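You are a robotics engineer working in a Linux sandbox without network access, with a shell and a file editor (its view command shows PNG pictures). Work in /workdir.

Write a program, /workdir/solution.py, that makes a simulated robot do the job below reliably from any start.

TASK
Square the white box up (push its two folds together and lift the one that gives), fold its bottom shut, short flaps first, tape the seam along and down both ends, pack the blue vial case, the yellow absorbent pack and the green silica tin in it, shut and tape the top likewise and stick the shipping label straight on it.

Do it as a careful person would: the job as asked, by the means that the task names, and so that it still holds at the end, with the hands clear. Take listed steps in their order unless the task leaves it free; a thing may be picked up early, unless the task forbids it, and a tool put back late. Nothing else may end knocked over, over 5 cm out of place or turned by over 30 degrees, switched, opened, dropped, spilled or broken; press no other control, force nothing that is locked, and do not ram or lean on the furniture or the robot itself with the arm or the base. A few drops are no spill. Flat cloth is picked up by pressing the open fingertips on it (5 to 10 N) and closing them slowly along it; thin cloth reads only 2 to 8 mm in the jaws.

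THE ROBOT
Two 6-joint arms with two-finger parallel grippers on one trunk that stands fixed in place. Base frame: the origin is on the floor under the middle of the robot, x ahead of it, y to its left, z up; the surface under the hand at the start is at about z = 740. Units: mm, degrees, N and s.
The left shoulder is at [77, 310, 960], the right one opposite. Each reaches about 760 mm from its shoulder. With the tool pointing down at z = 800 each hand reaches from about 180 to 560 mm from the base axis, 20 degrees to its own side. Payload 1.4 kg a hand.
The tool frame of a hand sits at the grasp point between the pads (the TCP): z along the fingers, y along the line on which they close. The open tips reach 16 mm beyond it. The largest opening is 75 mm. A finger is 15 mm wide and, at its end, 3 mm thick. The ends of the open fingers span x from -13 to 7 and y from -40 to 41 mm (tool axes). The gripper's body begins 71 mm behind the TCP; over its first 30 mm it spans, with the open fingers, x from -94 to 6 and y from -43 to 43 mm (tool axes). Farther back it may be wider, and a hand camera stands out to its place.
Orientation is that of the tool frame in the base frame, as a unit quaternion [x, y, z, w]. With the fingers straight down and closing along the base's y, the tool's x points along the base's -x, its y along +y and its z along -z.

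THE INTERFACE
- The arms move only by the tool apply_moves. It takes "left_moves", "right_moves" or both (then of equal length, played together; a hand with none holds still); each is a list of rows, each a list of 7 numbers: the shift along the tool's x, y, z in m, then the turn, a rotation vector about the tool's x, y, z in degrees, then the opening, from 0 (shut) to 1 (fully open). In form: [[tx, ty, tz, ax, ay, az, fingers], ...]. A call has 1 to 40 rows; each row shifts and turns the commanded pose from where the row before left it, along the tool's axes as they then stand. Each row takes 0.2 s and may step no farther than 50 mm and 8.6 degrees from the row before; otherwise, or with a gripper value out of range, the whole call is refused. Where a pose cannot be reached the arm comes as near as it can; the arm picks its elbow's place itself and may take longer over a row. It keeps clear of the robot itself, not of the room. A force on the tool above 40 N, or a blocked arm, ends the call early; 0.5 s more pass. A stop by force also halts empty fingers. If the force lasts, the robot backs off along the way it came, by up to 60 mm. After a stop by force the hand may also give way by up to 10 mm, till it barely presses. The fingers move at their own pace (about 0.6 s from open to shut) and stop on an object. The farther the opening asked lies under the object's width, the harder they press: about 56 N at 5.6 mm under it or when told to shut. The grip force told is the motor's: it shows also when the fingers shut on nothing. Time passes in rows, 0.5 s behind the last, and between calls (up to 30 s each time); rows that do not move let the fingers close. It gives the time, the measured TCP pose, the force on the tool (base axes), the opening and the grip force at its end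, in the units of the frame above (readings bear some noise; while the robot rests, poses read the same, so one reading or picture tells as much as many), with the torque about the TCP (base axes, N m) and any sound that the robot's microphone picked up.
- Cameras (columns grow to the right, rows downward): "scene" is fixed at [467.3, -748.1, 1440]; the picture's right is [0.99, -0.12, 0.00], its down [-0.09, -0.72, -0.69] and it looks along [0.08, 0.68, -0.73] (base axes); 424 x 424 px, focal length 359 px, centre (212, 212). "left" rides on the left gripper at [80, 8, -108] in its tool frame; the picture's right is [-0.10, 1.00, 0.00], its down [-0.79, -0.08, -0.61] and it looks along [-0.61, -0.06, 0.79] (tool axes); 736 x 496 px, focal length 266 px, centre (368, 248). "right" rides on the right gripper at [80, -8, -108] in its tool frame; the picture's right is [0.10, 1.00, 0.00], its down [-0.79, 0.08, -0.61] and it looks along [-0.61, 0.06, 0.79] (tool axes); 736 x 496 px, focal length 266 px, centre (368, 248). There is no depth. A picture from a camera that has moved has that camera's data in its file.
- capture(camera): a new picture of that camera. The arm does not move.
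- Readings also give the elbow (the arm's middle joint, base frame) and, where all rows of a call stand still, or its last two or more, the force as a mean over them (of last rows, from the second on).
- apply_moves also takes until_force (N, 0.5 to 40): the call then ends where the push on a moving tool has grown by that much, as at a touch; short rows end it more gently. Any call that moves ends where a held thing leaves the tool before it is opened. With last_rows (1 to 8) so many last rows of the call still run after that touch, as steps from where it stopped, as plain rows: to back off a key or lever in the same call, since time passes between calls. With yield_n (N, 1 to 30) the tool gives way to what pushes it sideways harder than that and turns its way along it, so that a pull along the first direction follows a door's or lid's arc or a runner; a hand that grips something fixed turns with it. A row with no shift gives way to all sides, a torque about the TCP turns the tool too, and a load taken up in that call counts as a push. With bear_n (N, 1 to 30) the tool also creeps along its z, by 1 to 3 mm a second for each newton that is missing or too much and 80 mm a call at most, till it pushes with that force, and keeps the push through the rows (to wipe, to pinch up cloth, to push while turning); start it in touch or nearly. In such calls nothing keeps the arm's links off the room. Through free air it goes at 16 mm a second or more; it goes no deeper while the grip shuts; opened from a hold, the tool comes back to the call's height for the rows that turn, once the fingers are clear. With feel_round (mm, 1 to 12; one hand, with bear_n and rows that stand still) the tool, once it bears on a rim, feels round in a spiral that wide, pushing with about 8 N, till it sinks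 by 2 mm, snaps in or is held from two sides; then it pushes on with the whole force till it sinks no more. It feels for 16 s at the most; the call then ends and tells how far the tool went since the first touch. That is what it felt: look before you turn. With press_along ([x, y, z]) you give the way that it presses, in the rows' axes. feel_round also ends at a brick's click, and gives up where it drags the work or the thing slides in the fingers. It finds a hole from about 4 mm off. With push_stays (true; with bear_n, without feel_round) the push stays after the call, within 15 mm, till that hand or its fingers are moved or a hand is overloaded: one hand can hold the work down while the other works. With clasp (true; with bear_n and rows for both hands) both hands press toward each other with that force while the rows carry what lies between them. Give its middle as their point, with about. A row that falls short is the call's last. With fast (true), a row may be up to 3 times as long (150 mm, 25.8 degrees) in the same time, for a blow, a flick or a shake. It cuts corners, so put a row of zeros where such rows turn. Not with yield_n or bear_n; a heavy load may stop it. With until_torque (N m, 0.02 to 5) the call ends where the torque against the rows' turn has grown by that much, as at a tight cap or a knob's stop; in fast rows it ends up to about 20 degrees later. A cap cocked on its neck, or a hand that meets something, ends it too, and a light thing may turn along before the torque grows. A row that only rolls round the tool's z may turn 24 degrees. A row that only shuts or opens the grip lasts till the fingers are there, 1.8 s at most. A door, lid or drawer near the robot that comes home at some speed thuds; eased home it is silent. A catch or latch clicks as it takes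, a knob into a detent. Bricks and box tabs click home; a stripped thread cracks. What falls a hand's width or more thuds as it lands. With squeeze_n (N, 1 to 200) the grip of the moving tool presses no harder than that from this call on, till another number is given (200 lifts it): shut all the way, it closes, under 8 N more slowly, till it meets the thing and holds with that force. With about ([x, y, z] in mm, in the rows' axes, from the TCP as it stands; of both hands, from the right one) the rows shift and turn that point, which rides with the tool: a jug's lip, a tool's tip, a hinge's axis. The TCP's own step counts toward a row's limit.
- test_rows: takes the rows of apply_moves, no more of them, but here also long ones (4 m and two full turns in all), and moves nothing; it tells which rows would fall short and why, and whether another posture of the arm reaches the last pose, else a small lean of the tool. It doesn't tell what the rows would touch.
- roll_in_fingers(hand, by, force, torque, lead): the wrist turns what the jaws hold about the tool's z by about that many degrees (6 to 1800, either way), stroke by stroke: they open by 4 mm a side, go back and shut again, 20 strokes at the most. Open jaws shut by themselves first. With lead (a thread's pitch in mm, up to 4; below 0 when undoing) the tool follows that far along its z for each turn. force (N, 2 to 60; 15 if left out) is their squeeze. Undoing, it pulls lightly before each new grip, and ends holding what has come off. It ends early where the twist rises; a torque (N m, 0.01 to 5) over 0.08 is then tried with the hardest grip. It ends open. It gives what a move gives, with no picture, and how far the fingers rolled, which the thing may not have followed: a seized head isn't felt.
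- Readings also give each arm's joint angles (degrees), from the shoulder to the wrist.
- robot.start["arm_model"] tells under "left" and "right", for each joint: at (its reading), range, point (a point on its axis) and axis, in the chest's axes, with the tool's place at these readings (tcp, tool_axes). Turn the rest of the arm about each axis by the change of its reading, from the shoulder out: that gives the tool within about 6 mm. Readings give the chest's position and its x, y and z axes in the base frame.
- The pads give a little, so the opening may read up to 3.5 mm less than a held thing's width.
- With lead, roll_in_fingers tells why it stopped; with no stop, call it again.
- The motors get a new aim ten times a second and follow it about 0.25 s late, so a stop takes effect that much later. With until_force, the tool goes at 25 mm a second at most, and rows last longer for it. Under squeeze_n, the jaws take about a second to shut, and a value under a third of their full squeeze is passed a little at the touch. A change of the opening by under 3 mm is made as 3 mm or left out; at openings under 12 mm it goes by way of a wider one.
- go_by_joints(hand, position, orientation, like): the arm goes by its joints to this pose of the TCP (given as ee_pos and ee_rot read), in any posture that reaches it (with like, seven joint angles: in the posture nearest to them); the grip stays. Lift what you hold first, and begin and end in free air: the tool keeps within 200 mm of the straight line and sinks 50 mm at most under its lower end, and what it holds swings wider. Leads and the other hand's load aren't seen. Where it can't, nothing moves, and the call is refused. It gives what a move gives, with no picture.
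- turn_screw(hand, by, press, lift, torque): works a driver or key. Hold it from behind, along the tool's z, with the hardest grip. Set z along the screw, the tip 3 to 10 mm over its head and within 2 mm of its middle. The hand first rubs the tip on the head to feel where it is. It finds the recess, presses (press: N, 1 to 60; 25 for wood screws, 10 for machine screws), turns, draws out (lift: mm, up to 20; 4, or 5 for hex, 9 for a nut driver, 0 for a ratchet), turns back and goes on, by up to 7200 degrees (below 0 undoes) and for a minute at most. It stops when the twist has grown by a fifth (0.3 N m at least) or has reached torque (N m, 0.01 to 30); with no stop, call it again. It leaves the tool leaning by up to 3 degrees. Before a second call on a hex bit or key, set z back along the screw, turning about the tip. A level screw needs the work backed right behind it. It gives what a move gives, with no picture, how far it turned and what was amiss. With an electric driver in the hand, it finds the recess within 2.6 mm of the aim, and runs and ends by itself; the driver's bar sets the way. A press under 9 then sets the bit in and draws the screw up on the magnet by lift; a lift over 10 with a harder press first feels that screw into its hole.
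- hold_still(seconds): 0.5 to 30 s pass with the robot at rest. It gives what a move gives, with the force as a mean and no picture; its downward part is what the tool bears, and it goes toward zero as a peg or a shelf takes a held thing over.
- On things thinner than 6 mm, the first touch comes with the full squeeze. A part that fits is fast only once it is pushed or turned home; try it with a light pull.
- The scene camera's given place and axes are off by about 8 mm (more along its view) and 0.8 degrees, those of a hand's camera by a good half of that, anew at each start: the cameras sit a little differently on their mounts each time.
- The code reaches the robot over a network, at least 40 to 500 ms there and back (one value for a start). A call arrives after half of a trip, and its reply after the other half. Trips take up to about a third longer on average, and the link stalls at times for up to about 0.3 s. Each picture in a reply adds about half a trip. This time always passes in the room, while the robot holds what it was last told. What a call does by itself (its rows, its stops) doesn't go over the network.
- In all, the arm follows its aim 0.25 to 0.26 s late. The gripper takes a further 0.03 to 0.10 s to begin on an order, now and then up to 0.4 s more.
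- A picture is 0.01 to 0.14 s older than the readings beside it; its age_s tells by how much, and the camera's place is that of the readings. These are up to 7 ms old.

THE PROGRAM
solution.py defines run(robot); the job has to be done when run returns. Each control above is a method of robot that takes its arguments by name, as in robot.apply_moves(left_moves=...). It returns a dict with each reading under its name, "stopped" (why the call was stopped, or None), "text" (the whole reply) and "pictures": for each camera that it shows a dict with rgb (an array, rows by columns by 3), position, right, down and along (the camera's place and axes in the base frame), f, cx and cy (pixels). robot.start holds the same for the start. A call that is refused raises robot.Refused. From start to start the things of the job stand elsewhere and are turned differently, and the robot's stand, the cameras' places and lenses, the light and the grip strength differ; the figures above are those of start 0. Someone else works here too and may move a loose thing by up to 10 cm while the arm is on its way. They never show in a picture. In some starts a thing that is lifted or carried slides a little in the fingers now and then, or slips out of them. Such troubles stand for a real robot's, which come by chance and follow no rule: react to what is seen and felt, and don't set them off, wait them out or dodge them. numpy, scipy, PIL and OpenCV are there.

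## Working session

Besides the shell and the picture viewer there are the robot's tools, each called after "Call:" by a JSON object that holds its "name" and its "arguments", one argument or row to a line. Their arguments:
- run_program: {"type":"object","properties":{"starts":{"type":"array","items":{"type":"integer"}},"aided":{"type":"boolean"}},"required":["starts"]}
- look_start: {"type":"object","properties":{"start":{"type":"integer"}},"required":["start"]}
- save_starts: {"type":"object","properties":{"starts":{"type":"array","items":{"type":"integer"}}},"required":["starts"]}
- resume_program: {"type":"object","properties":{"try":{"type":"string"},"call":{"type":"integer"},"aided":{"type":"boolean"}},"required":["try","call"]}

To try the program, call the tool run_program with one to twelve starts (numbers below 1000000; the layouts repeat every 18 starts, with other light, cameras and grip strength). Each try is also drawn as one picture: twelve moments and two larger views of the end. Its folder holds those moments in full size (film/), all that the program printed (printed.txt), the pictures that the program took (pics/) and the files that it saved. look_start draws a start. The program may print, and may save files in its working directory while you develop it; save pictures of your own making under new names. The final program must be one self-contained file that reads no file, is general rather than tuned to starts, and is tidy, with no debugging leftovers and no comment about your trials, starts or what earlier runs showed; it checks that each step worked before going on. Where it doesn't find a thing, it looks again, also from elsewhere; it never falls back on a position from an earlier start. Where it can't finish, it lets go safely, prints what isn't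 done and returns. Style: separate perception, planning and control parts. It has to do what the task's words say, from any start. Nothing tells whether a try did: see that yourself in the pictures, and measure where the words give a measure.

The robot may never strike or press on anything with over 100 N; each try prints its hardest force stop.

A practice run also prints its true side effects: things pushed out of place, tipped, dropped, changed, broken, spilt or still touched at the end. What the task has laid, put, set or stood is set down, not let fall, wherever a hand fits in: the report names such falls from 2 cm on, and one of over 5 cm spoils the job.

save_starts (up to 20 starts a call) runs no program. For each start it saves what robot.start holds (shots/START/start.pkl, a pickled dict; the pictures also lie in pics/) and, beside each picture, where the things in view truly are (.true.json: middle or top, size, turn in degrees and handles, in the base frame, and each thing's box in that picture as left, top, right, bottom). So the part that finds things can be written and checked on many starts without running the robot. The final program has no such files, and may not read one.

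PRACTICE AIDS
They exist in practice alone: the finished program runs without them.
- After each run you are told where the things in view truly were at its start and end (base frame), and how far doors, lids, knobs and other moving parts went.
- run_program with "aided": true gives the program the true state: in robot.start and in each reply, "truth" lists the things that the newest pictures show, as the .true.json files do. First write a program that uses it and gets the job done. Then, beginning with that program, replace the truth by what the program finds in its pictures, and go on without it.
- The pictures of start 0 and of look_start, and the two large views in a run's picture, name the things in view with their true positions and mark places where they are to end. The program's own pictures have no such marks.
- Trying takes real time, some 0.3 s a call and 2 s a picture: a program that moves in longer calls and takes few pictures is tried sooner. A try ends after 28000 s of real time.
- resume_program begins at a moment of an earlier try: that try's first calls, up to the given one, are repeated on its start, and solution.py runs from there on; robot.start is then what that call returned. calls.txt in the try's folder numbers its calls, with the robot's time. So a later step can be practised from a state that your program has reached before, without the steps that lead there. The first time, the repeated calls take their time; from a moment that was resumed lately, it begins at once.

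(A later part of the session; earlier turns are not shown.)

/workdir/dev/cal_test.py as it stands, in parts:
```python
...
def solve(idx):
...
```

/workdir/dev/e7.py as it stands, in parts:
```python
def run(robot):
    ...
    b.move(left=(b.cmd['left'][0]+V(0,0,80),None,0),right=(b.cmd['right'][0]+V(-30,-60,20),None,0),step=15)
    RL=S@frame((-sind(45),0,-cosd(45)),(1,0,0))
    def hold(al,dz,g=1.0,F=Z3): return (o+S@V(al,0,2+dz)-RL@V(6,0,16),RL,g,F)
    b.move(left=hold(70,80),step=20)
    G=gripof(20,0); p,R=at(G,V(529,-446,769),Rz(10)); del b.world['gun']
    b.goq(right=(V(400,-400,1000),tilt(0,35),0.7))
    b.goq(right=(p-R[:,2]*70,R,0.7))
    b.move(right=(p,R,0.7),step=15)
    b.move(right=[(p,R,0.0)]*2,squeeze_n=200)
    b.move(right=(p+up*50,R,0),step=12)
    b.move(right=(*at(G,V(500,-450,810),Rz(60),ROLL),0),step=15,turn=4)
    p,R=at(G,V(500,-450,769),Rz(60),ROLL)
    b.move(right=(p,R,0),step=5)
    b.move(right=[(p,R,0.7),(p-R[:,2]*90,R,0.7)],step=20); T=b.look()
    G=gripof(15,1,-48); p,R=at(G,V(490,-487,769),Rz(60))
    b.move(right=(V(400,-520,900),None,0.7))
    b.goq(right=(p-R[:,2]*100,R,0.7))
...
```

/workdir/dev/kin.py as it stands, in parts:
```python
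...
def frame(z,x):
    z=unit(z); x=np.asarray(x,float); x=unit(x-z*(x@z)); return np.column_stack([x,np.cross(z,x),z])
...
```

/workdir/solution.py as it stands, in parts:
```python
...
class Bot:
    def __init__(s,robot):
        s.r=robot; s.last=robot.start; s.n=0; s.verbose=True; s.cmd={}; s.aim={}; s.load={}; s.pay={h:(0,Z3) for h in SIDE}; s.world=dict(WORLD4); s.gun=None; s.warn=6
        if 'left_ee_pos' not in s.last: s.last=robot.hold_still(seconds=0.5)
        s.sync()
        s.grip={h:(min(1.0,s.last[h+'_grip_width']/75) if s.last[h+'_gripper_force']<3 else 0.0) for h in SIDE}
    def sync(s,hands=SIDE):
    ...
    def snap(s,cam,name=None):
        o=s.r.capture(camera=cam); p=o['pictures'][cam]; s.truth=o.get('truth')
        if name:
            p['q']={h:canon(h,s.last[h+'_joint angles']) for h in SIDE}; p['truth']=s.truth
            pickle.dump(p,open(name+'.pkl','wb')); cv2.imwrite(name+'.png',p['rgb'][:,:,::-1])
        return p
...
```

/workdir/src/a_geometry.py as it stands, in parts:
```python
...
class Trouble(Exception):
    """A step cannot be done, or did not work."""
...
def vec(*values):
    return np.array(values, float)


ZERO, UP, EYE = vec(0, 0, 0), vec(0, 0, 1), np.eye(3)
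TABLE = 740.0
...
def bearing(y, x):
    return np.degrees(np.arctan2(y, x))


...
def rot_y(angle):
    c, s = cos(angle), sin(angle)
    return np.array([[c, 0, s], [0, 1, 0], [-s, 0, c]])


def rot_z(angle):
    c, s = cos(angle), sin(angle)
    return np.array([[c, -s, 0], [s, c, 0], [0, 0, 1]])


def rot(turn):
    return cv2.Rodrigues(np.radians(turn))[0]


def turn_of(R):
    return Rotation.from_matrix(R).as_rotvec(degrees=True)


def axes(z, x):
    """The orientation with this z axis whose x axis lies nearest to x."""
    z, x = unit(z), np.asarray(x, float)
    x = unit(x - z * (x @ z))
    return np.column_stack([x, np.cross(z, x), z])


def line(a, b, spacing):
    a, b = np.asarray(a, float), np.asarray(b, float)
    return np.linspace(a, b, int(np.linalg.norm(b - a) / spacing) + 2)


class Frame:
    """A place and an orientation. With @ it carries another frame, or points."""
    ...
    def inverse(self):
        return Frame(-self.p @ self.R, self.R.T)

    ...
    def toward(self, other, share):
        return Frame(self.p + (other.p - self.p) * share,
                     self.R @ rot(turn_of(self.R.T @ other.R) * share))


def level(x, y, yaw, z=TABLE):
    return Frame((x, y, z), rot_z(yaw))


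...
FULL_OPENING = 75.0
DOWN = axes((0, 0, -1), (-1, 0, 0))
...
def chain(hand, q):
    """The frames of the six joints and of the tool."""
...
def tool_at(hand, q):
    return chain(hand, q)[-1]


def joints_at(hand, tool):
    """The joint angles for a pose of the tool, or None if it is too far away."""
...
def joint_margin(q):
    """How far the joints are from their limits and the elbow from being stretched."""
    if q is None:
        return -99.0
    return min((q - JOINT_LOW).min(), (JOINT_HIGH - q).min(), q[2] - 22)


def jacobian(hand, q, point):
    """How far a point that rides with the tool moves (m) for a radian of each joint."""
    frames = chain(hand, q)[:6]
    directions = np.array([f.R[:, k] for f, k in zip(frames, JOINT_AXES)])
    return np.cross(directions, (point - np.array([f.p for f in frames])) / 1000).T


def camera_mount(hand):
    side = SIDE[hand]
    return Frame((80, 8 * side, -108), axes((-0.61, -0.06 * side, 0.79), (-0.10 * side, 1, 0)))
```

```bash
cd /workdir/src; cat > b_shapes.py <<'E'


# ======================================================================================
# Models of the robot and the things
# ======================================================================================

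Block = namedtuple("Block", "frame half")
Balls = namedtuple("Balls", "centres radii")


def block(centre, size, R=EYE):
    return Block(Frame(centre, R), np.asarray(size, float) / 2)


def balls(*groups):
    """Joins groups of centres, each with one radius or with its own radii."""
    groups = [(np.atleast_2d(centres), radius) for centres, radius in groups]
    return Balls(np.vstack([c for c, _ in groups]),
                 np.concatenate([np.zeros(len(c)) + radius for c, radius in groups]))


def carried(frame, shape):
    return Balls(frame @ shape.centres, shape.radii)


def gaps(shape, blocks):
    """The distance from the nearest ball of the shape to each block."""
    places = np.array([b.frame.p for b in blocks])[:, None]
    local = (shape.centres - places) @ np.array([b.frame.R for b in blocks])
    beyond = np.abs(local) - np.array([b.half for b in blocks])[:, None]
    distance = np.linalg.norm(np.maximum(beyond, 0), axis=2) + np.minimum(beyond.max(2), 0)
    return (distance - shape.radii).min(1)


def gap_between(a, b):
    return (cdist(a.centres, b.centres) - a.radii[:, None] - b.radii).min()


def finger_points():
    """Points on the skin of one finger of a shut gripper, in the tool's axes."""
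    sections = ((16, -12, 3), (-19, -33, 10), (-45, -55, 19), (-68, -94, 27))
    points = []
    for lower, upper in zip(sections, sections[1:]):
        for z, fin, thickness in np.linspace(lower, upper, 3, endpoint=upper is sections[-1]):
            points += [line((fin, y, z), (6, y, z), 16) for y in (0, thickness)]
    return np.vstack(points)


FINGER = finger_points()
PALM = np.array(list(product(np.linspace(-88, 0, 7), np.linspace(-39, 39, 6), (-77, -95))))
ARM_LINKS = {1: balls((line((0, 0, 60), (0, 0, 264), 35), 48)),
             2: balls((line((-60, 0, 30), (-60, 0, 245), 25), 36)),
             3: balls((line((0, -20, 0), (0, 20, 0), 20), 38), (line(ZERO, (0, 0, 74), 25), 36)),
             4: balls((line((-45, 0, 0), (20, 0, 0), 20), 36))}
TRUNK = [block((20, 0, 840), (300, 900, 110)), block((20, 0, 1100), (90, 90, 500))]
TABLE_TOP = block((900, 0, TABLE - 50), (1280, 2000, 100))


def hand_shape(hand, grip):
    """Balls that fill the gripper and its camera, in the tool's axes."""
    finger = FINGER + vec(0, grip * FULL_OPENING / 2, 0)
    camera = camera_mount(hand).p
    return balls((finger, 0), (finger * vec(1, -1, 1), 0), (PALM, 7),
                 (line((-10, 0, -112), camera, 10), 6), (camera + vec(2, 0, -2), 17),
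                 (line((-44, 0, -125), (-44, 0, -166), 14), 35))


def arm_shape(hand, q, grip):
    frames = chain(hand, q)
    links = [carried(frames[k], shape) for k, shape in ARM_LINKS.items()]
    return balls(carried(frames[-1], hand_shape(hand, grip)), *links)
E
cat > /workdir/dev/pick_poses.py <<'E'
exec(open('/workdir/src/a_geometry.py').read()); exec(open('/workdir/src/b_shapes.py').read())
np.set_printoptions(precision=1,suppress=True,linewidth=200)
rng=np.random.default_rng(1); h='left'
def proj(c,P):
    X=c.inverse@P; return X[:,:2]/np.maximum(X[:,2:],1)*265.8+[368,248]
def free(u):
    x,y=u.T; return (x>8)&(x<728)&(y>8)&(y<488)&~((y>205)&(np.abs(x-368)<90+(y-205)*1.1))
BOX=np.array([(x,y,745) for x in np.linspace(340,630,5) for y in np.linspace(-260,220,7)])
C=[]
while len(C)<1500:
    q=rng.uniform((-55,-50,50,-60,-65,-105),(45,60,150,80,65,105)); t=tool_at(h,q)
    if not(220<t.p[0]<560 and 900<t.p[2]<1200 and 80<t.p[1]<520): continue
    c=t@camera_mount(h)
    if free(proj(c,BOX)).mean()<0.9 or np.linalg.norm(c.p-vec(480,0,745))>520: continue
    S=arm_shape(h,q,1); P,r=S
    if (P[:,2]-r).min()<880 or (P[:,1]-r).min()<45 or (P[:,0]+r).max()>610 or gaps(S,TRUNK).min()<50: continue
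    C.append(q)
def posejac(q):
    def f(x):
        c=level(480,0,0)@Frame(vec(x[12],x[13],0),rot_z(x[14]))@level(480,0,0).inverse@tool_at(h,q+x[:6])@camera_mount(h)@Frame(x[6:9],rot(x[9:12])); return c
    c0=f(np.zeros(15)); return np.array([np.r_[(f(e*.01).p-c0.p)/1.5,turn_of(f(e*.01).R@c0.R.T)/0.3]/.01 for e in np.eye(15)]).T
work=[joints_at(h,Frame((x,y,z),rot_z(-a)@rot_y(-t)@rot_z(r)@DOWN)) for x,y,z,a,t,r in ((450,110,760,20,20,0),(420,110,830,0,78,0),(430,50,950,40,30,-60),(480,400,760,0,20,40),(425,60,900,60,30,-30))]
W=np.vstack([np.c_[jacobian(h,q,tool_at(h,q).p)*17.45,np.zeros((3,9))] for q in work])
JJ=[(lambda J:J.T@J)(posejac(q)) for q in C]
H0=np.diag(1/np.array([0.7,0.7,0.7,2,2,3,4,4,4,0.8,0.8,0.8,1.5,1.5,0.2])**2)
cost=lambda H:np.sqrt(np.trace(W@np.linalg.solve(H,W.T))/len(work))
for N in (5,7,10):
    sel=list(rng.choice(len(C),N))
    for it in range(3):
        for k in range(N):
            H=H0+sum(JJ[i] for j,i in enumerate(sel) if j!=k); sel[k]=int(np.argmin([cost(H+J) for J in JJ]))
    print(N,cost(H0),cost(H0+sum(JJ[i] for i in sel)))
    if N==7:
        for i in sorted(sel,key=lambda i:C[i][5]): print(C[i].round(),tool_at(h,C[i]).p,(tool_at(h,C[i])@camera_mount(h)).p)
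E
python3 /workdir/dev/pick_poses.py
```

```text
5 13.899917229442357 1.929921542186842
7 13.899917229442357 1.7501444005143172
[-29. -42. 145.  18.  24. -59.] [ 242.9   83.  1030.7] [ 120.2  133.4 1053.7]
[-13. -34. 135.  28.  53. -44.] [ 244.2  104.5 1071.5] [ 137.6  185.1 1088.2]
[-53. -42. 149.  23. -53.  20.] [ 289.8  230.6 1005.4] [ 166.8  285.2 1009.4]
[-53. -42. 149.  23. -53.  20.] [ 289.8  230.6 1005.4] [ 166.8  285.2 1009.4]
[ 19.  18. 141. -50.  59.  66.] [501.8 319.6 925.6] [461.7 445.2 898.5]
[20. 49. 60. 71. 55. 71.] [528.3 349.3 908.7] [465.8 468.5 906.5]
[  8.  44.  59.  73.  49. 102.] [546.5 272.4 940. ] [550.5 406.2 953.7]
10 13.899917229442357 1.5956674713617855
```

```bash
cd /workdir/src; cat > e_planning.py <<'E'


# ======================================================================================
# Planning
# ======================================================================================

TRAVEL_GAP = 22.0
JOINT_STEP = 4.0


class Route:
    """Finds a way in joint space for one arm, round blocks and the other arm."""

    def __init__(self, hand, shape_at, blocks, other_arm, start, goal):
        self.hand, self.shape_at, self.blocks, self.other_arm = hand, shape_at, blocks, other_arm
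        self.start, self.goal = start, goal
        self.ends = [(q, self.clearance(q)) for q in (start, goal)]
        self.margin = min(8.0, joint_margin(start), joint_margin(goal)) - 0.1

    def clearance(self, q):
        shape = self.shape_at(q)
        return min(gaps(shape, self.blocks).min(), gap_between(shape, self.other_arm) - 10)

    def is_free(self, q):
        """Near its two ends the way may lie as close to things as the ends themselves do."""
        needed = min(TRAVEL_GAP, *(gap - 2 + 0.4 * np.abs(q - end).max() for end, gap in self.ends))
        return joint_margin(q) >= self.margin and self.clearance(q) >= needed

    def is_open(self, a, b):
        return all(self.is_free(q) for q in joint_line(a, b, JOINT_STEP / 2)[::-1])

    def find(self, tries=1500):
        if self.is_open(self.start, self.goal):
            return [self.start, self.goal]
        random = np.random.default_rng(0)
        low, high = np.minimum(self.start, self.goal), np.maximum(self.start, self.goal)
        trees = [[[self.start]], [[self.goal]]]
        for attempt in range(tries):
            spread = 25 + attempt / 8
            target = np.clip(random.uniform(low - spread, high + spread), JOINT_LOW, JOINT_HIGH)
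            one = self._grow(trees[attempt % 2], target, 8)
            two = self._grow(trees[1 - attempt % 2], one[-1], 200)
            if np.allclose(one[-1], two[-1]):
                way = one + two[-2::-1]
                return self._shorten(way[::-1] if attempt % 2 else way)
        raise Trouble(f"the {self.hand} arm finds no free way")

    def _grow(self, tree, target, steps):
        """A tree is a list of ways from its root; the nearest one is led on toward the target."""
        way = min(tree, key=lambda w: np.linalg.norm(w[-1] - target))
        for q in joint_line(way[-1], target, JOINT_STEP * 0.75)[:steps]:
            if not self.is_free(q):
                break
            way = way + [q]
            tree.append(way)
        return way

    def _shorten(self, way):
        short, at = [way[0]], 0
        while at < len(way) - 1:
            ahead = range(len(way) - 1, at + 1, -2)
            at = next((k for k in ahead if self.is_open(way[at], way[k])), at + 1)
            short.append(way[at])
        return short


def joint_line(a, b, step):
    return np.linspace(a, b, int(np.abs(b - a).max() / step) + 2)[1:]


def mirrored(hand, q):
    """A posture of the left arm, as this arm takes it."""
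    side = SIDE[hand]
    return np.asarray(q, float) * vec(side, 1, 1, 1, side, side)


def leaning(toward, by, yaw=0.0):
    """The tool pointing down, turned by yaw, then leant so that it points toward a bearing."""
    return rot_z(toward) @ rot_y(-by) @ rot_z(yaw - toward) @ DOWN
E
cat > f_control.py <<'E'


# ======================================================================================
# Control
# ======================================================================================

FINGERTIP = vec(0, 0, 14)

# Where a tool is to be, how far its fingers are open (None: as they are), and the force with
# which it is to push at a point of its own.
Aim = namedtuple("Aim", "tool grip push at", defaults=(None, ZERO, FINGERTIP))
# What a hand carries, in the tool's axes.
Load = namedtuple("Load", "shape weight centre")


class Arms:
    """Moves both arms by true poses of their tools, allowing for their soft, offset joints."""

    def __init__(self, robot):
        self.robot, self.reply = robot, robot.start
        self.offsets = {hand: np.zeros(6) for hand in HANDS}
        self.load = dict.fromkeys(HANDS)
        self.aim = {hand: Aim(self.tool(hand), 1.0) for hand in HANDS}
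        self.told = {hand: tool_at(hand, self.readings(hand)) for hand in HANDS}
        self.heard = ""

    # --- readings ---

    def readings(self, hand):
        j, side = self.reply[hand + "_joint angles"], -SIDE[hand]
        return vec(side * j[0], j[1], j[3], j[4], side * (j[5] - 90), side * j[6])

    def joints(self, hand):
        return self.readings(hand) + self.offsets[hand]

    def tool(self, hand):
        return tool_at(hand, self.joints(hand))

    def width(self, hand):
        return self.reply[hand + "_grip_width"]

    def pushing(self, hand, at=FINGERTIP):
        """The force that the hand exerts, judged by how far its joints give."""
        give = np.radians(joints_at(hand, self.told[hand]) - self.readings(hand))
        trust = 1 / vec(1.2, 1.2, 1.2, 0.1, 0.1, 0.08)
        levers = jacobian(hand, self.joints(hand), self.tool(hand) @ at).T
        return np.linalg.lstsq(levers * trust[:, None], JOINT_STIFFNESS * give * trust, rcond=None)[0]

    def shape(self, hand, q=None, grip=None):
        q = self.joints(hand) if q is None else q
        shape = arm_shape(hand, q, self.width(hand) / FULL_OPENING if grip is None else grip)
        if self.load[hand]:
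            shape = balls(shape, carried(tool_at(hand, q), self.load[hand].shape))
        return shape

    def recalibrate(self, offsets):
        self.offsets = offsets
        for hand in HANDS:
            q = joints_at(hand, self.told[hand]) + offsets[hand]
            self.aim[hand] = Aim(tool_at(hand, q), self.aim[hand].grip)

    def anchor(self, hand):
        """Makes the robot's own idea of the commanded pose the same as the one kept here."""
        told = self.told[hand]
        self._take(self.robot.go_by_joints(
            hand=hand, position=told.p.tolist(), like=list(self.reply[hand + "_joint angles"]),
            orientation=Rotation.from_matrix(told.R).as_quat().tolist()))

    # --- moves ---

    def move(self, step=30.0, turn=6.0, squeeze=None, touch=None, **ways):
        """Leads each named hand straight through its aims, in step with the other one.

        With touch, the move ends at a push of that many newtons; the result tells whether it did.
        """
        ways = {hand: [as_aim(aim) for aim in (way if isinstance(way, list) else [way])]
                for hand, way in ways.items()}
        tracks = {hand: [self.aim[hand]] for hand in ways}
        for k in range(max(map(len, ways.values()))):
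            legs = {hand: (tracks[hand][-1], way[min(k, len(way) - 1)]) for hand, way in ways.items()}
            count = max(rows_needed(a, b, step, turn) for a, b in legs.values())
            for hand, (a, b) in legs.items():
                tracks[hand] += [between(a, b, (i + 1) / count) for i in range(count)]
        options = {"squeeze_n": squeeze, "until_force": touch}
        stopped = self._play({hand: track[1:] for hand, track in tracks.items()},
                             {name: value for name, value in options.items() if value})
        if stopped and not touch:
            raise Trouble("a move was stopped: " + stopped)
        return bool(stopped)

    def grip(self, squeeze=None, **grips):
        self.move(squeeze=squeeze, **{hand: [self.aim[hand]._replace(grip=grip)] * 2
                                      for hand, grip in grips.items()})

    def travel(self, blocks, **goals):
        """Takes each named hand to its aim through free air."""
        goals = {hand: as_aim(goal) for hand, goal in goals.items()}
        goals = {hand: between(self.aim[hand], goal, 1.0) for hand, goal in goals.items()}
        routes = self._routes(blocks, goals)
        for stage in [routes] if self._fit_together(routes, goals) else [[r] for r in routes]:
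            count = max(len(way) for _, way in stage)
            self.move(step=45, turn=7.5, **{
                hand: [Aim(tool_at(hand, way[min(k, len(way) - 1)]), goals[hand].grip)
                       for k in range(count)] for hand, way in stage})

    def _routes(self, blocks, goals):
        """The ways of the hands, in an order in which they can be gone one after the other."""
        failure = None
        for order in (list(goals), list(goals)[::-1])[:len(goals)]:
            at, routes = {hand: joints_at(hand, self.aim[hand].tool) for hand in HANDS}, []
            try:
                for hand in order:
                    goal, other = joints_at(hand, goals[hand].tool), OTHER[hand]
                    if joint_margin(goal) < 0:
                        raise Trouble(f"the {hand} hand cannot reach its goal")
                    grip = goals[hand].grip
                    route = Route(hand, lambda q: self.shape(hand, q, grip), blocks,
                                  self.shape(other, at[other]), at[hand], goal)
                    if route.ends[1][1] < -3:
                        raise Trouble(f"the {hand} hand has no room at its goal")
                    way = route.find()
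                    routes.append((hand, np.vstack([joint_line(a, b, 6) for a, b in zip(way, way[1:])])))
                    at[hand] = goal
                return routes
            except Trouble as trouble:
                failure = trouble
        raise failure

    def _fit_together(self, routes, goals):
        if len(routes) < 2:
            return True
        apart = [gap_between(*(self.shape(hand, way[min(k, len(way) - 1)], goals[hand].grip)
                               for hand, way in routes))
                 for k in range(max(len(way) for _, way in routes))]
        return min(apart) >= min(2 * TRAVEL_GAP, apart[0], apart[-1])

    def _command(self, hand, aim):
        """The pose to tell the robot so that the tool is at its aim and pushes as it should."""
        q = joints_at(hand, aim.tool)
        if q is not None:
            torque = jacobian(hand, q, aim.tool @ aim.at).T @ aim.push
            if self.load[hand]:
                torque += jacobian(hand, q, aim.tool @ self.load[hand].centre)[2] * self.load[hand].weight
            q = q - self.offsets[hand] + np.degrees(torque / JOINT_STIFFNESS)
        if joint_margin(q) < 0:
            raise Trouble(f"the {hand} hand cannot reach {aim.tool.p.round()}")
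        return tool_at(hand, q)

    def _play(self, tracks, options):
        commands = {hand: [self.told[hand]] + [self._command(hand, aim) for aim in track]
                    for hand, track in tracks.items()}
        count = len(next(iter(tracks.values())))
        for first in range(0, count, 40):
            part = range(first, min(first + 40, count))
            rows = {hand + "_moves": [row(*commands[hand][k:k + 2], tracks[hand][k].grip) for k in part]
                    for hand in tracks}
            self._take(self.robot.apply_moves(**rows, **options))
            for hand in tracks:
                self.aim[hand], self.told[hand] = tracks[hand][part[-1]], commands[hand][part[-1] + 1]
                if self.reply["stopped"]:
                    self.aim[hand] = Aim(self.tool(hand), self.aim[hand].grip)
                    self.told[hand] = tool_at(hand, self.readings(hand))
            if self.reply["stopped"]:
                break
        return self.reply["stopped"]

    def _take(self, reply):
        self.reply = reply
        self.heard += str(reply.get("heard") or "")


def as_aim(goal):
    return goal if isinstance(goal, Aim) else Aim(goal)


def rows_needed(a, b, step, turn):
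    distance, angle = a.tool.apart(b.tool)
    return int(max(1, np.ceil(max(distance / step, angle / turn, np.linalg.norm(b.push - a.push) / 3))))


def between(a, b, share):
    return Aim(a.tool.toward(b.tool, share), a.grip if b.grip is None else b.grip,
               a.push + (b.push - a.push) * share, a.at + (b.at - a.at) * share)


def row(before, after, grip):
    change = before.inverse @ after
    return [*(change.p / 1000).tolist(), *turn_of(change.R).tolist(), float(grip)]
E
cat > /workdir/dev/collect.py <<'E'

import pickle
np.set_printoptions(precision=1,suppress=True,linewidth=200)
SURVEY=[(-29,-42,145,18,24,-59),(-53,-42,149,23,-53,20),(-25,15,95,50,0,-25),(14,10,95,58,0,0),(19,18,141,-50,59,66),(20,49,60,71,55,71),(8,44,59,73,49,102),(-10,-25,125,45,10,0)]
def run(robot):
    a=Arms(robot); log=[]
    W=TRUNK+[block((900,0,790),(1280,2000,100)),block((900,0,900),(520,2000,400))]
    def snap(cam):
        o=robot.capture(camera=cam); p=dict(o['pictures'][cam]); p.update(cam=cam,q={h:a.readings(h) for h in HANDS},w={h:a.width(h) for h in HANDS},truth=o.get('truth')); log.append(p)
    for h in HANDS:
        a.anchor(h); print(h,a.tool(h).apart(a.aim[h].tool),a.reply['clock'],a.reply['stopped'])
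    for k,q in enumerate(SURVEY):
        a.travel(W,**{h:Aim(tool_at(h,mirrored(h,q)),0.0) for h in HANDS})
        if k in (0,4,7): print(k,[(a.tool(h).p-a.aim[h].tool.p) for h in HANDS],a.reply['clock'])
        for h in HANDS: snap(h)
        if k in (1,7): snap('scene')
    pickle.dump(log,open('survey.pkl','wb'))
E
cd /workdir; cat src/a_*.py src/b_*.py src/e_*.py src/f_*.py dev/collect.py > solution.py
cat > dev/fake.py <<'E'
# a perfect follower, to catch unreachable poses and code errors
import pickle,numpy as np
def make(G,start):
    Frame,tool_at,joints_at,HANDS,SIDE,rot=(G[k] for k in 'Frame tool_at joints_at HANDS SIDE rot'.split())
    class Fake:
        class Refused(Exception): pass
        def __init__(s):
            s.t=0; s.calls=0; s.P={}; s.w={h:75 for h in HANDS}
            for h in HANDS:
                j=start[h+'_joint angles']; k=-SIDE[h]; s.P[h]=tool_at(h,np.array([k*j[0],j[1],j[3],j[4],k*(j[5]-90),k*j[6]]))
            s.start=s.rd()
        def rd(s):
            o={'clock':round(s.t,1),'stopped':None,'pictures':start.get('pictures')}; s.calls+=1
            for h,t in s.P.items():
                q=joints_at(h,t); k=-SIDE[h]
                o.update({h+'_grip_width':s.w[h],h+'_gripper_force':0,h+'_force':[0,0,0],h+'_joint angles':[k*q[0],q[1],0,q[2],q[3],k*q[4]+90,k*q[5]]})
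            return o
        def apply_moves(s,**k):
            for h in HANDS:
                for r in k.get(h+'_moves',[]):
                    if np.linalg.norm(r[:3])>0.05 or np.linalg.norm(r[3:6])>8.6: print('ROW TOO LONG',h,np.round(r,3))
                    s.P[h]=s.P[h]@Frame(np.array(r[:3])*1000,rot(np.array(r[3:6]))); s.w[h]=r[6]*75
            s.t+=0.5+0.2*max(len(k.get(h+'_moves',[])) for h in HANDS); return s.rd()
        def go_by_joints(s,**k): return s.rd()
        def hold_still(s,seconds): return s.rd()
        def capture(s,camera): return {'pictures':{camera:start['pictures'][camera]}}
    return Fake()
E
cd /tmp; python3 - <<'E'
import sys,runpy,pickle,time; sys.path.insert(0,'/workdir/dev'); import fake
G=runpy.run_path('/workdir/solution.py')
for n in (0,13,16):
    t=time.time(); G['run'](fake.make(G,pickle.load(open(f'/workdir/shots/{n}/start.pkl','rb')))); print(time.time()-t)
E
```

```text
left (np.float64(0.0), np.float64(0.0)) 0 None
right (np.float64(0.0), np.float64(0.0)) 0 None
0 [array([-0., -0.,  0.]), array([-0., -0., -0.])] 3.5
4 [array([-0.,  0.,  0.]), array([-0., -0.,  0.])] 18.9
7 [array([-0.,  0.,  0.]), array([-0., -0.,  0.])] 29.4
1.4220256805419922
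left (np.float64(0.0), np.float64(0.0)) 0 None
right (np.float64(0.0), np.float64(0.0)) 0 None
0 [array([-0.,  0., -0.]), array([0., 0., 0.])] 4.5
4 [array([-0.,  0., -0.]), array([ 0.,  0., -0.])] 20.1
7 [array([-0., -0., -0.]), array([0., 0., 0.])] 30.6
0.954143762588501
left (np.float64(0.0), np.float64(0.0)) 0 None
right (np.float64(0.0), np.float64(0.0)) 0 None
0 [array([ 0., -0., -0.]), array([-0., -0., -0.])] 2.7
4 [array([ 0., -0., -0.]), array([ 0., -0.,  0.])] 18.1
7 [array([ 0., -0., -0.]), array([ 0.,  0., -0.])] 28.6
0.9643185138702393
```

Call:
{"name": "run_program", "arguments": {
  "starts": [1,8,13,14],
  "aided": true
}}

```text
start 1: the program ran to its end; ended at 38 s after 28 calls; force stops 0; side effects: none; picture: runs/055_start1/film.png
truly, at the start (base frame, mm): white box middle [521.0, 4.0, 742.0], turned -98.0 degrees; blue vial case middle [455.0, 375.0, 759.0], turned 42.0 degrees; white box inside top [477.0, 10.0, 818.0], turned -98.0 degrees; yellow absorbent pack middle [450.0, 214.0, 755.0], turned -142.0 degrees; green silica tin middle [444.0, -349.0, 758.0], turned -124.0 degrees; shipping label middle [738.0, 274.0, 815.0], turned -89.0 degrees; white box back bottom flap middle [413.0, -132.0, 751.0], turned to 0.0 degrees (shut 90.0, open 0.0); white box right bottom flap middle [412.0, -168.0, 744.0], turned to -0.0 degrees (shut 90.0, open 0.0); white box front bottom flap middle [433.0, 16.0, 742.0], turned to 0.0 degrees (shut 90.0, open 0.0); white box left bottom flap middle [442.0, 51.0, 748.0], turned to 0.0 degrees (shut 90.0, open 0.0); white box back wall middle [501.0, -144.0, 751.0], turned to 178.0 degrees (shut 90.0, open 0.0); white box right wall middle [496.0, -179.0, 744.0], turned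 to 2.0 degrees (shut 90.0, open 0.0); white box left wall middle [526.0, 39.0, 748.0], turned to 2.0 degrees (shut 90.0, open 0.0); white box back top flap middle [589.0, -156.0, 751.0], turned to 0.0 degrees (shut 90.0, open 0.0); white box right top flap middle [580.0, -191.0, 744.0], turned to -0.0 degrees (shut 90.0, open 0.0); white box front top flap middle [609.0, -8.0, 742.0], turned to 0.0 degrees (shut 90.0, open 0.0)
truly, at the end (base frame, mm): white box middle [521.0, 4.0, 742.0], turned -98.0 degrees; blue vial case middle [455.0, 375.0, 759.0], turned 42.0 degrees; white box inside top [477.0, 10.0, 818.0], turned -98.0 degrees; yellow absorbent pack middle [450.0, 214.0, 755.0], turned -142.0 degrees; green silica tin middle [444.0, -349.0, 758.0], turned -124.0 degrees; shipping label middle [738.0, 274.0, 815.0], turned -89.0 degrees; white box right bottom flap middle [412.0, -168.0, 744.0], turned to -0.0 degrees (shut 90.0, open 0.0); white box back bottom flap middle [413.0, -132.0, 751.0], turned to 0.0 degrees (shut 90.0, open 0.0); white box right wall middle [496.0, -179.0, 744.0], turned to 2.0 degrees (shut 90.0, open 0.0); white box back wall middle [501.0, -144.0, 751.0], turned to 178.0 degrees (shut 90.0, open 0.0); white box left bottom flap middle [442.0, 51.0, 748.0], turned to 0.0 degrees (shut 90.0, open 0.0); white box front bottom flap middle [433.0, 16.0, 742.0], turned to 0.0 degrees (shut 90.0, open 0.0); white box right top flap middle [580.0, -191.0, 744.0], turned to -0.0 degrees (shut 90.0, open 0.0); white box back top flap middle [589.0, -156.0, 751.0], turned to 0.0 degrees (shut 90.0, open 0.0); white box left wall middle [526.0, 39.0, 748.0], turned to 2.0 degrees (shut 90.0, open 0.0); white box left top flap middle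 [610.0, 27.0, 748.0], turned to 0.0 degrees (shut 90.0, open 0.0)
truly, parts that move: white box back bottom flap turns from 90 (shut) to 0 (open) degrees: 0 at the start, 0 to 0 on the way, 0 at the end; white box right bottom flap turns from 90 (shut) to 0 (open) degrees: -0 at the start, -0 to -0 on the way, -0 at the end; white box front bottom flap turns from 90 (shut) to 0 (open) degrees: 0 at the start, 0 to 0 on the way, 0 at the end; white box left bottom flap turns from 90 (shut) to 0 (open) degrees: 0 at the start, 0 to 0 on the way, 0 at the end; white box back wall turns from 90 (shut) to 0 (open) degrees: 178 at the start, 178 to 178 on the way, 178 at the end; white box right wall turns from 90 (shut) to 0 (open) degrees: 2 at the start, 2 to 2 on the way, 2 at the end; white box left wall turns from 90 (shut) to 0 (open) degrees: 2 at the start, 2 to 2 on the way, 2 at the end; white box back top flap turns from 90 (shut) to 0 (open) degrees: 0 at the start, 0 to 0 on the way, 0 at the end
left (np.float64(0.0), np.float64(0.0)) 0.8 None
right (np.float64(0.6511132637030612), np.float64(0.20000000000000337)) 1.7 None
0 [array([ 0.4,  2.6, -1.6]), array([-1. ,  0.5, -1.6])] 4.7
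4 [array([-1. ,  0.4, -1.5]), array([-1. , -0.6, -0.8])] 24.2
7 [array([-0.4,  1.1, -1.6]), array([-0.7, -0.2, -1.6])] 37.5

start 8: the program ran to its end; ended at 42 s after 28 calls; force stops 0; side effects: none; picture: runs/055_start8/film.png
truly, at the start (base frame, mm): blue vial case middle [363.0, 235.0, 759.0], turned -110.0 degrees; white box inside top [422.0, 5.0, 818.0], turned -112.0 degrees; yellow absorbent pack middle [465.0, 427.0, 755.0], turned -24.0 degrees; green silica tin middle [313.0, -289.0, 758.0], turned -86.0 degrees; shipping label middle [485.0, 254.0, 815.0], turned -72.0 degrees; white box back bottom flap middle [325.0, -117.0, 751.0], turned to 0.0 degrees (shut 90.0, open 0.0); white box right bottom flap middle [316.0, -152.0, 744.0], turned to -0.0 degrees (shut 90.0, open 0.0); white box front bottom flap middle [381.0, 22.0, 742.0], turned to 0.0 degrees (shut 90.0, open 0.0); label feeder middle [510.0, 263.0, 777.0], turned -72.0 degrees; white box left bottom flap middle [398.0, 53.0, 748.0], turned to 0.0 degrees (shut 90.0, open 0.0); white box back wall middle [408.0, -150.0, 751.0], turned to 178.0 degrees (shut 90.0, open 0.0); white box right wall middle [395.0, -183.0, 744.0], turned to 2.0 degrees (shut 90.0, open 0.0); white box left wall middle [477.0, 21.0, 748.0], turned to 2.0 degrees (shut 90.0, open 0.0); white box back top flap middle [490.0, -183.0, 751.0], turned to 0.0 degrees (shut 90.0, open 0.0); white box right top flap middle [474.0, -215.0, 744.0], turned to -0.0 degrees (shut 90.0, open 0.0); white box front top flap middle [546.0, -44.0, 742.0], turned to 0.0 degrees (shut 90.0, open 0.0)
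truly, at the end (base frame, mm): white box middle [464.0, -11.0, 742.0], turned -112.0 degrees; blue vial case middle [363.0, 235.0, 759.0], turned -110.0 degrees; white box inside top [422.0, 5.0, 818.0], turned -112.0 degrees; yellow absorbent pack middle [465.0, 427.0, 755.0], turned -24.0 degrees; green silica tin middle [313.0, -289.0, 758.0], turned -86.0 degrees; shipping label middle [485.0, 254.0, 815.0], turned -72.0 degrees; white box right bottom flap middle [316.0, -152.0, 744.0], turned to -0.0 degrees (shut 90.0, open 0.0); white box back bottom flap middle [325.0, -117.0, 751.0], turned to 0.0 degrees (shut 90.0, open 0.0); white box right wall middle [395.0, -183.0, 744.0], turned to 2.0 degrees (shut 90.0, open 0.0); white box back wall middle [408.0, -150.0, 751.0], turned to 178.0 degrees (shut 90.0, open 0.0); label feeder middle [510.0, 263.0, 777.0], turned -72.0 degrees; white box right top flap middle [474.0, -215.0, 744.0], turned to -0.0 degrees (shut 90.0, open 0.0); white box back top flap middle [490.0, -183.0, 751.0], turned to 0.0 degrees (shut 90.0, open 0.0); white box left bottom flap middle [398.0, 53.0, 748.0], turned to 0.0 degrees (shut 90.0, open 0.0); white box front bottom flap middle [381.0, 22.0, 742.0], turned to 0.0 degrees (shut 90.0, open 0.0); white box left wall middle [477.0, 21.0, 748.0], turned to 2.0 degrees (shut 90.0, open 0.0)
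truly, parts that move: white box back bottom flap turns from 90 (shut) to 0 (open) degrees: 0 at the start, 0 to 0 on the way, 0 at the end; white box right bottom flap turns from 90 (shut) to 0 (open) degrees: -0 at the start, -0 to -0 on the way, -0 at the end; white box front bottom flap turns from 90 (shut) to 0 (open) degrees: 0 at the start, 0 to 0 on the way, 0 at the end; white box left bottom flap turns from 90 (shut) to 0 (open) degrees: 0 at the start, 0 to 0 on the way, 0 at the end; white box back wall turns from 90 (shut) to 0 (open) degrees: 178 at the start, 178 to 178 on the way, 178 at the end; white box right wall turns from 90 (shut) to 0 (open) degrees: 2 at the start, 2 to 2 on the way, 2 at the end; white box left wall turns from 90 (shut) to 0 (open) degrees: 2 at the start, 2 to 2 on the way, 2 at the end; white box back top flap turns from 90 (shut) to 0 (open) degrees: 0 at the start, 0 to 0 on the way, 0 at the end
left (np.float64(0.2908339105388508), np.float64(0.09999999999999434)) 0.9 None
right (np.float64(0.4232513220106724), np.float64(0.10000000000000825)) 1.9 None
0 [array([ 0.3,  0.9, -1.5]), array([-0.4, -0.1, -1.3])] 5.5
4 [array([-0.5,  0.4, -0. ]), array([-0.7,  0.1, -0.3])] 26.3
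7 [array([-1.4, -0.4, -0.5]), array([-1.1,  0.6, -0.3])] 40.7

start 13: the program ran to its end; ended at 44 s after 28 calls; force stops 0; side effects: none; picture: runs/055_start13/film.png
truly, at the start (base frame, mm): white box middle [446.0, 158.0, 742.0], turned -92.0 degrees; blue vial case middle [506.0, 449.0, 759.0], turned 71.0 degrees; white box inside top [402.0, 160.0, 818.0], turned -92.0 degrees; yellow absorbent pack middle [381.0, 355.0, 755.0], turned 88.0 degrees; green silica tin middle [397.0, -228.0, 758.0], turned -85.0 degrees; shipping label middle [638.0, 315.0, 815.0], turned -94.0 degrees; white box back bottom flap middle [351.0, 12.0, 751.0], turned to 0.0 degrees (shut 90.0, open 0.0); white box back wall middle [440.0, 8.0, 751.0], turned to 178.0 degrees (shut 90.0, open 0.0); white box front bottom flap middle [358.0, 162.0, 742.0], turned to 0.0 degrees (shut 90.0, open 0.0); white box left bottom flap middle [363.0, 197.0, 748.0], turned to 0.0 degrees (shut 90.0, open 0.0); white box back top flap middle [529.0, 5.0, 751.0], turned to 0.0 degrees (shut 90.0, open 0.0); white box left wall middle [448.0, 193.0, 748.0], turned to 2.0 degrees (shut 90.0, open 0.0); white box front top flap middle [535.0, 154.0, 742.0], turned to 0.0 degrees (shut 90.0, open 0.0); white box left top flap middle [533.0, 190.0, 748.0], turned to 0.0 degrees (shut 90.0, open 0.0); red tape gun middle [578.0, -275.0, 769.0], turned 27.0 degrees
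truly, at the end (base frame, mm): white box middle [446.0, 158.0, 742.0], turned -92.0 degrees; blue vial case middle [506.0, 449.0, 759.0], turned 71.0 degrees; white box inside top [402.0, 160.0, 818.0], turned -92.0 degrees; yellow absorbent pack middle [381.0, 355.0, 755.0], turned 88.0 degrees; green silica tin middle [397.0, -228.0, 758.0], turned -85.0 degrees; shipping label middle [638.0, 315.0, 815.0], turned -94.0 degrees; white box left bottom flap middle [363.0, 197.0, 748.0], turned to 0.0 degrees (shut 90.0, open 0.0); white box front bottom flap middle [358.0, 162.0, 742.0], turned to 0.0 degrees (shut 90.0, open 0.0); white box left wall middle [448.0, 193.0, 748.0], turned to 2.0 degrees (shut 90.0, open 0.0); white box back bottom flap middle [351.0, 12.0, 751.0], turned to 0.0 degrees (shut 90.0, open 0.0); white box right bottom flap middle [354.0, -23.0, 744.0], turned to -0.0 degrees (shut 90.0, open 0.0); white box left top flap middle [533.0, 190.0, 748.0], turned to 0.0 degrees (shut 90.0, open 0.0); white box front top flap middle [535.0, 154.0, 742.0], turned to 0.0 degrees (shut 90.0, open 0.0); white box right wall middle [439.0, -27.0, 744.0], turned to 2.0 degrees (shut 90.0, open 0.0); white box back wall middle [440.0, 8.0, 751.0], turned to 178.0 degrees (shut 90.0, open 0.0); red tape gun middle [578.0, -275.0, 769.0], turned 27.0 degrees
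truly, parts that move: white box back bottom flap turns from 90 (shut) to 0 (open) degrees: 0 at the start, 0 to 0 on the way, 0 at the end; white box back wall turns from 90 (shut) to 0 (open) degrees: 178 at the start, 178 to 178 on the way, 178 at the end; white box front bottom flap turns from 90 (shut) to 0 (open) degrees: 0 at the start, 0 to 0 on the way, 0 at the end; white box left bottom flap turns from 90 (shut) to 0 (open) degrees: 0 at the start, 0 to 0 on the way, 0 at the end; white box back top flap turns from 90 (shut) to 0 (open) degrees: 0 at the start, 0 to 0 on the way, 0 at the end; white box left wall turns from 90 (shut) to 0 (open) degrees: 2 at the start, 2 to 2 on the way, 2 at the end; white box front top flap turns from 90 (shut) to 0 (open) degrees: 0 at the start, 0 to 0 on the way, 0 at the end; white box left top flap turns from 90 (shut) to 0 (open) degrees: 0 at the start, 0 to 0 on the way, 0 at the end
left (np.float64(0.0), np.float64(0.0)) 0.9 None
right (np.float64(0.0), np.float64(0.0)) 1.9 None
0 [array([-0.8,  1.6, -1.6]), array([ 0.4, -0.7, -1.4])] 6.8
4 [array([0.7, 0. , 0.1]), array([ 0.1, -0.7, -0.8])] 27.5
7 [array([-0.7,  0.2, -0.3]), array([-0.5,  0.8, -1. ])] 42.2

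start 14: the program ran to its end; ended at 35 s after 28 calls; force stops 0; side effects: none; picture: runs/055_start14/film.png
truly, at the start (base frame, mm): white box middle [455.0, -44.0, 742.0], turned -83.0 degrees; blue vial case middle [514.0, 340.0, 759.0], turned 24.0 degrees; white box inside top [410.0, -49.0, 818.0], turned -83.0 degrees; yellow absorbent pack middle [352.0, 200.0, 755.0], turned -90.0 degrees; green silica tin middle [313.0, -320.0, 758.0], turned -84.0 degrees; shipping label middle [446.0, 176.0, 815.0], turned -99.0 degrees; white box front bottom flap middle [366.0, -55.0, 742.0], turned to 0.0 degrees (shut 90.0, open 0.0); white box back bottom flap middle [384.0, -203.0, 751.0], turned to 0.0 degrees (shut 90.0, open 0.0); white box left bottom flap middle [366.0, -19.0, 748.0], turned to 0.0 degrees (shut 90.0, open 0.0); white box back wall middle [472.0, -193.0, 751.0], turned to 178.0 degrees (shut 90.0, open 0.0); white box left wall middle [451.0, -9.0, 748.0], turned to 2.0 degrees (shut 90.0, open 0.0); label feeder middle [472.0, 172.0, 777.0], turned -99.0 degrees; white box front top flap middle [543.0, -34.0, 742.0], turned to 0.0 degrees (shut 90.0, open 0.0); white box left top flap middle [535.0, 0.0, 748.0], turned to 0.0 degrees (shut 90.0, open 0.0); white box back top flap middle [560.0, -183.0, 751.0], turned to 0.0 degrees (shut 90.0, open 0.0)
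truly, at the end (base frame, mm): white box middle [455.0, -44.0, 742.0], turned -83.0 degrees; blue vial case middle [514.0, 340.0, 759.0], turned 24.0 degrees; white box inside top [410.0, -49.0, 818.0], turned -83.0 degrees; yellow absorbent pack middle [352.0, 200.0, 755.0], turned -90.0 degrees; green silica tin middle [313.0, -320.0, 758.0], turned -84.0 degrees; shipping label middle [446.0, 176.0, 815.0], turned -99.0 degrees; white box back bottom flap middle [384.0, -203.0, 751.0], turned to 0.0 degrees (shut 90.0, open 0.0); label feeder middle [472.0, 172.0, 777.0], turned -99.0 degrees; white box back wall middle [472.0, -193.0, 751.0], turned to 178.0 degrees (shut 90.0, open 0.0); white box front bottom flap middle [366.0, -55.0, 742.0], turned to 0.0 degrees (shut 90.0, open 0.0); white box left bottom flap middle [366.0, -19.0, 748.0], turned to 0.0 degrees (shut 90.0, open 0.0); white box back top flap middle [560.0, -183.0, 751.0], turned to 0.0 degrees (shut 90.0, open 0.0); white box left wall middle [451.0, -9.0, 748.0], turned to 2.0 degrees (shut 90.0, open 0.0); white box front top flap middle [543.0, -34.0, 742.0], turned to 0.0 degrees (shut 90.0, open 0.0); white box left top flap middle [535.0, 0.0, 748.0], turned to 0.0 degrees (shut 90.0, open 0.0); red tape gun middle [567.0, -462.0, 769.0], turned -6.0 degrees
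truly, parts that move: white box front bottom flap turns from 90 (shut) to 0 (open) degrees: 0 at the start, 0 to 0 on the way, 0 at the end; white box back bottom flap turns from 90 (shut) to 0 (open) degrees: 0 at the start, 0 to 0 on the way, 0 at the end; white box left bottom flap turns from 90 (shut) to 0 (open) degrees: 0 at the start, 0 to 0 on the way, 0 at the end; white box back wall turns from 90 (shut) to 0 (open) degrees: 178 at the start, 178 to 178 on the way, 178 at the end; white box left wall turns from 90 (shut) to 0 (open) degrees: 2 at the start, 2 to 2 on the way, 2 at the end; white box front top flap turns from 90 (shut) to 0 (open) degrees: 0 at the start, 0 to 0 on the way, 0 at the end; white box left top flap turns from 90 (shut) to 0 (open) degrees: 0 at the start, 0 to 0 on the way, 0 at the end; white box back top flap turns from 90 (shut) to 0 (open) degrees: 0 at the start, 0 to 0 on the way, 0 at the end
left (np.float64(0.0), np.float64(0.0)) 0.8 None
right (np.float64(0.0), np.float64(0.0)) 1.6 None
0 [array([ 0.2,  0.5, -2.1]), array([-0.2, -1.5, -1.1])] 4.4
4 [array([-1.1, -0.8, -1. ]), array([-0.6,  0.4, -1.1])] 21.9
7 [array([-1.5, -1.2, -0.3]), array([-1.2, -0.2, -0.9])] 34.3
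```

```bash
cd /workdir; python3 - <<'E'
import cv2,numpy as np,pickle
log=pickle.load(open('runs/055_start8/survey.pkl','rb'))
ims=[cv2.resize(p['rgb'][:,:,::-1],(400,270),interpolation=cv2.INTER_AREA) for p in log if p['cam']!='scene']
ims=ims[0::2]+ims[1::2]
cv2.imwrite('v/a.png',np.vstack([np.hstack(ims[i:i+4]) for i in range(0,16,4)]))
for n in (1,8,13,14):
    log=pickle.load(open(f'runs/055_start{n}/survey.pkl','rb')); T={}
    for p in log:
        t=p['truth']; t=t['things'] if isinstance(t,dict) else t
        for x in t: T[x['name']]=x
    print(n,[(k,v['centre'],v['yaw'],v['size']) for k,v in T.items() if 'white' not in k and k.split()[-1] not in('case','pack','tin','label')])
E
```

```text
1 [('red tape gun', [662.0, -341.0, 769.0], -2.0, [307.0, 125.0, 58.0]), ('label feeder', [764.0, 274.0, 777.0], -89.0, [120.0, 118.0, 75.0])]
8 [('label feeder', [510.0, 263.0, 777.0], -72.0, [120.0, 118.0, 75.0]), ('red tape gun', [560.0, -412.0, 769.0], -6.0, [307.0, 125.0, 58.0])]
13 [('red tape gun', [578.0, -275.0, 769.0], 27.0, [307.0, 125.0, 58.0]), ('label feeder', [663.0, 313.0, 777.0], -94.0, [120.0, 118.0, 75.0])]
14 [('label feeder', [472.0, 172.0, 777.0], -99.0, [120.0, 118.0, 75.0]), ('box leaflet', [744.0, 26.0, 873.0], -83.0, [420.0, 193.0, 265.0]), ('red tape gun', [567.0, -462.0, 769.0], -6.0, [307.0, 125.0, 58.0])]
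```

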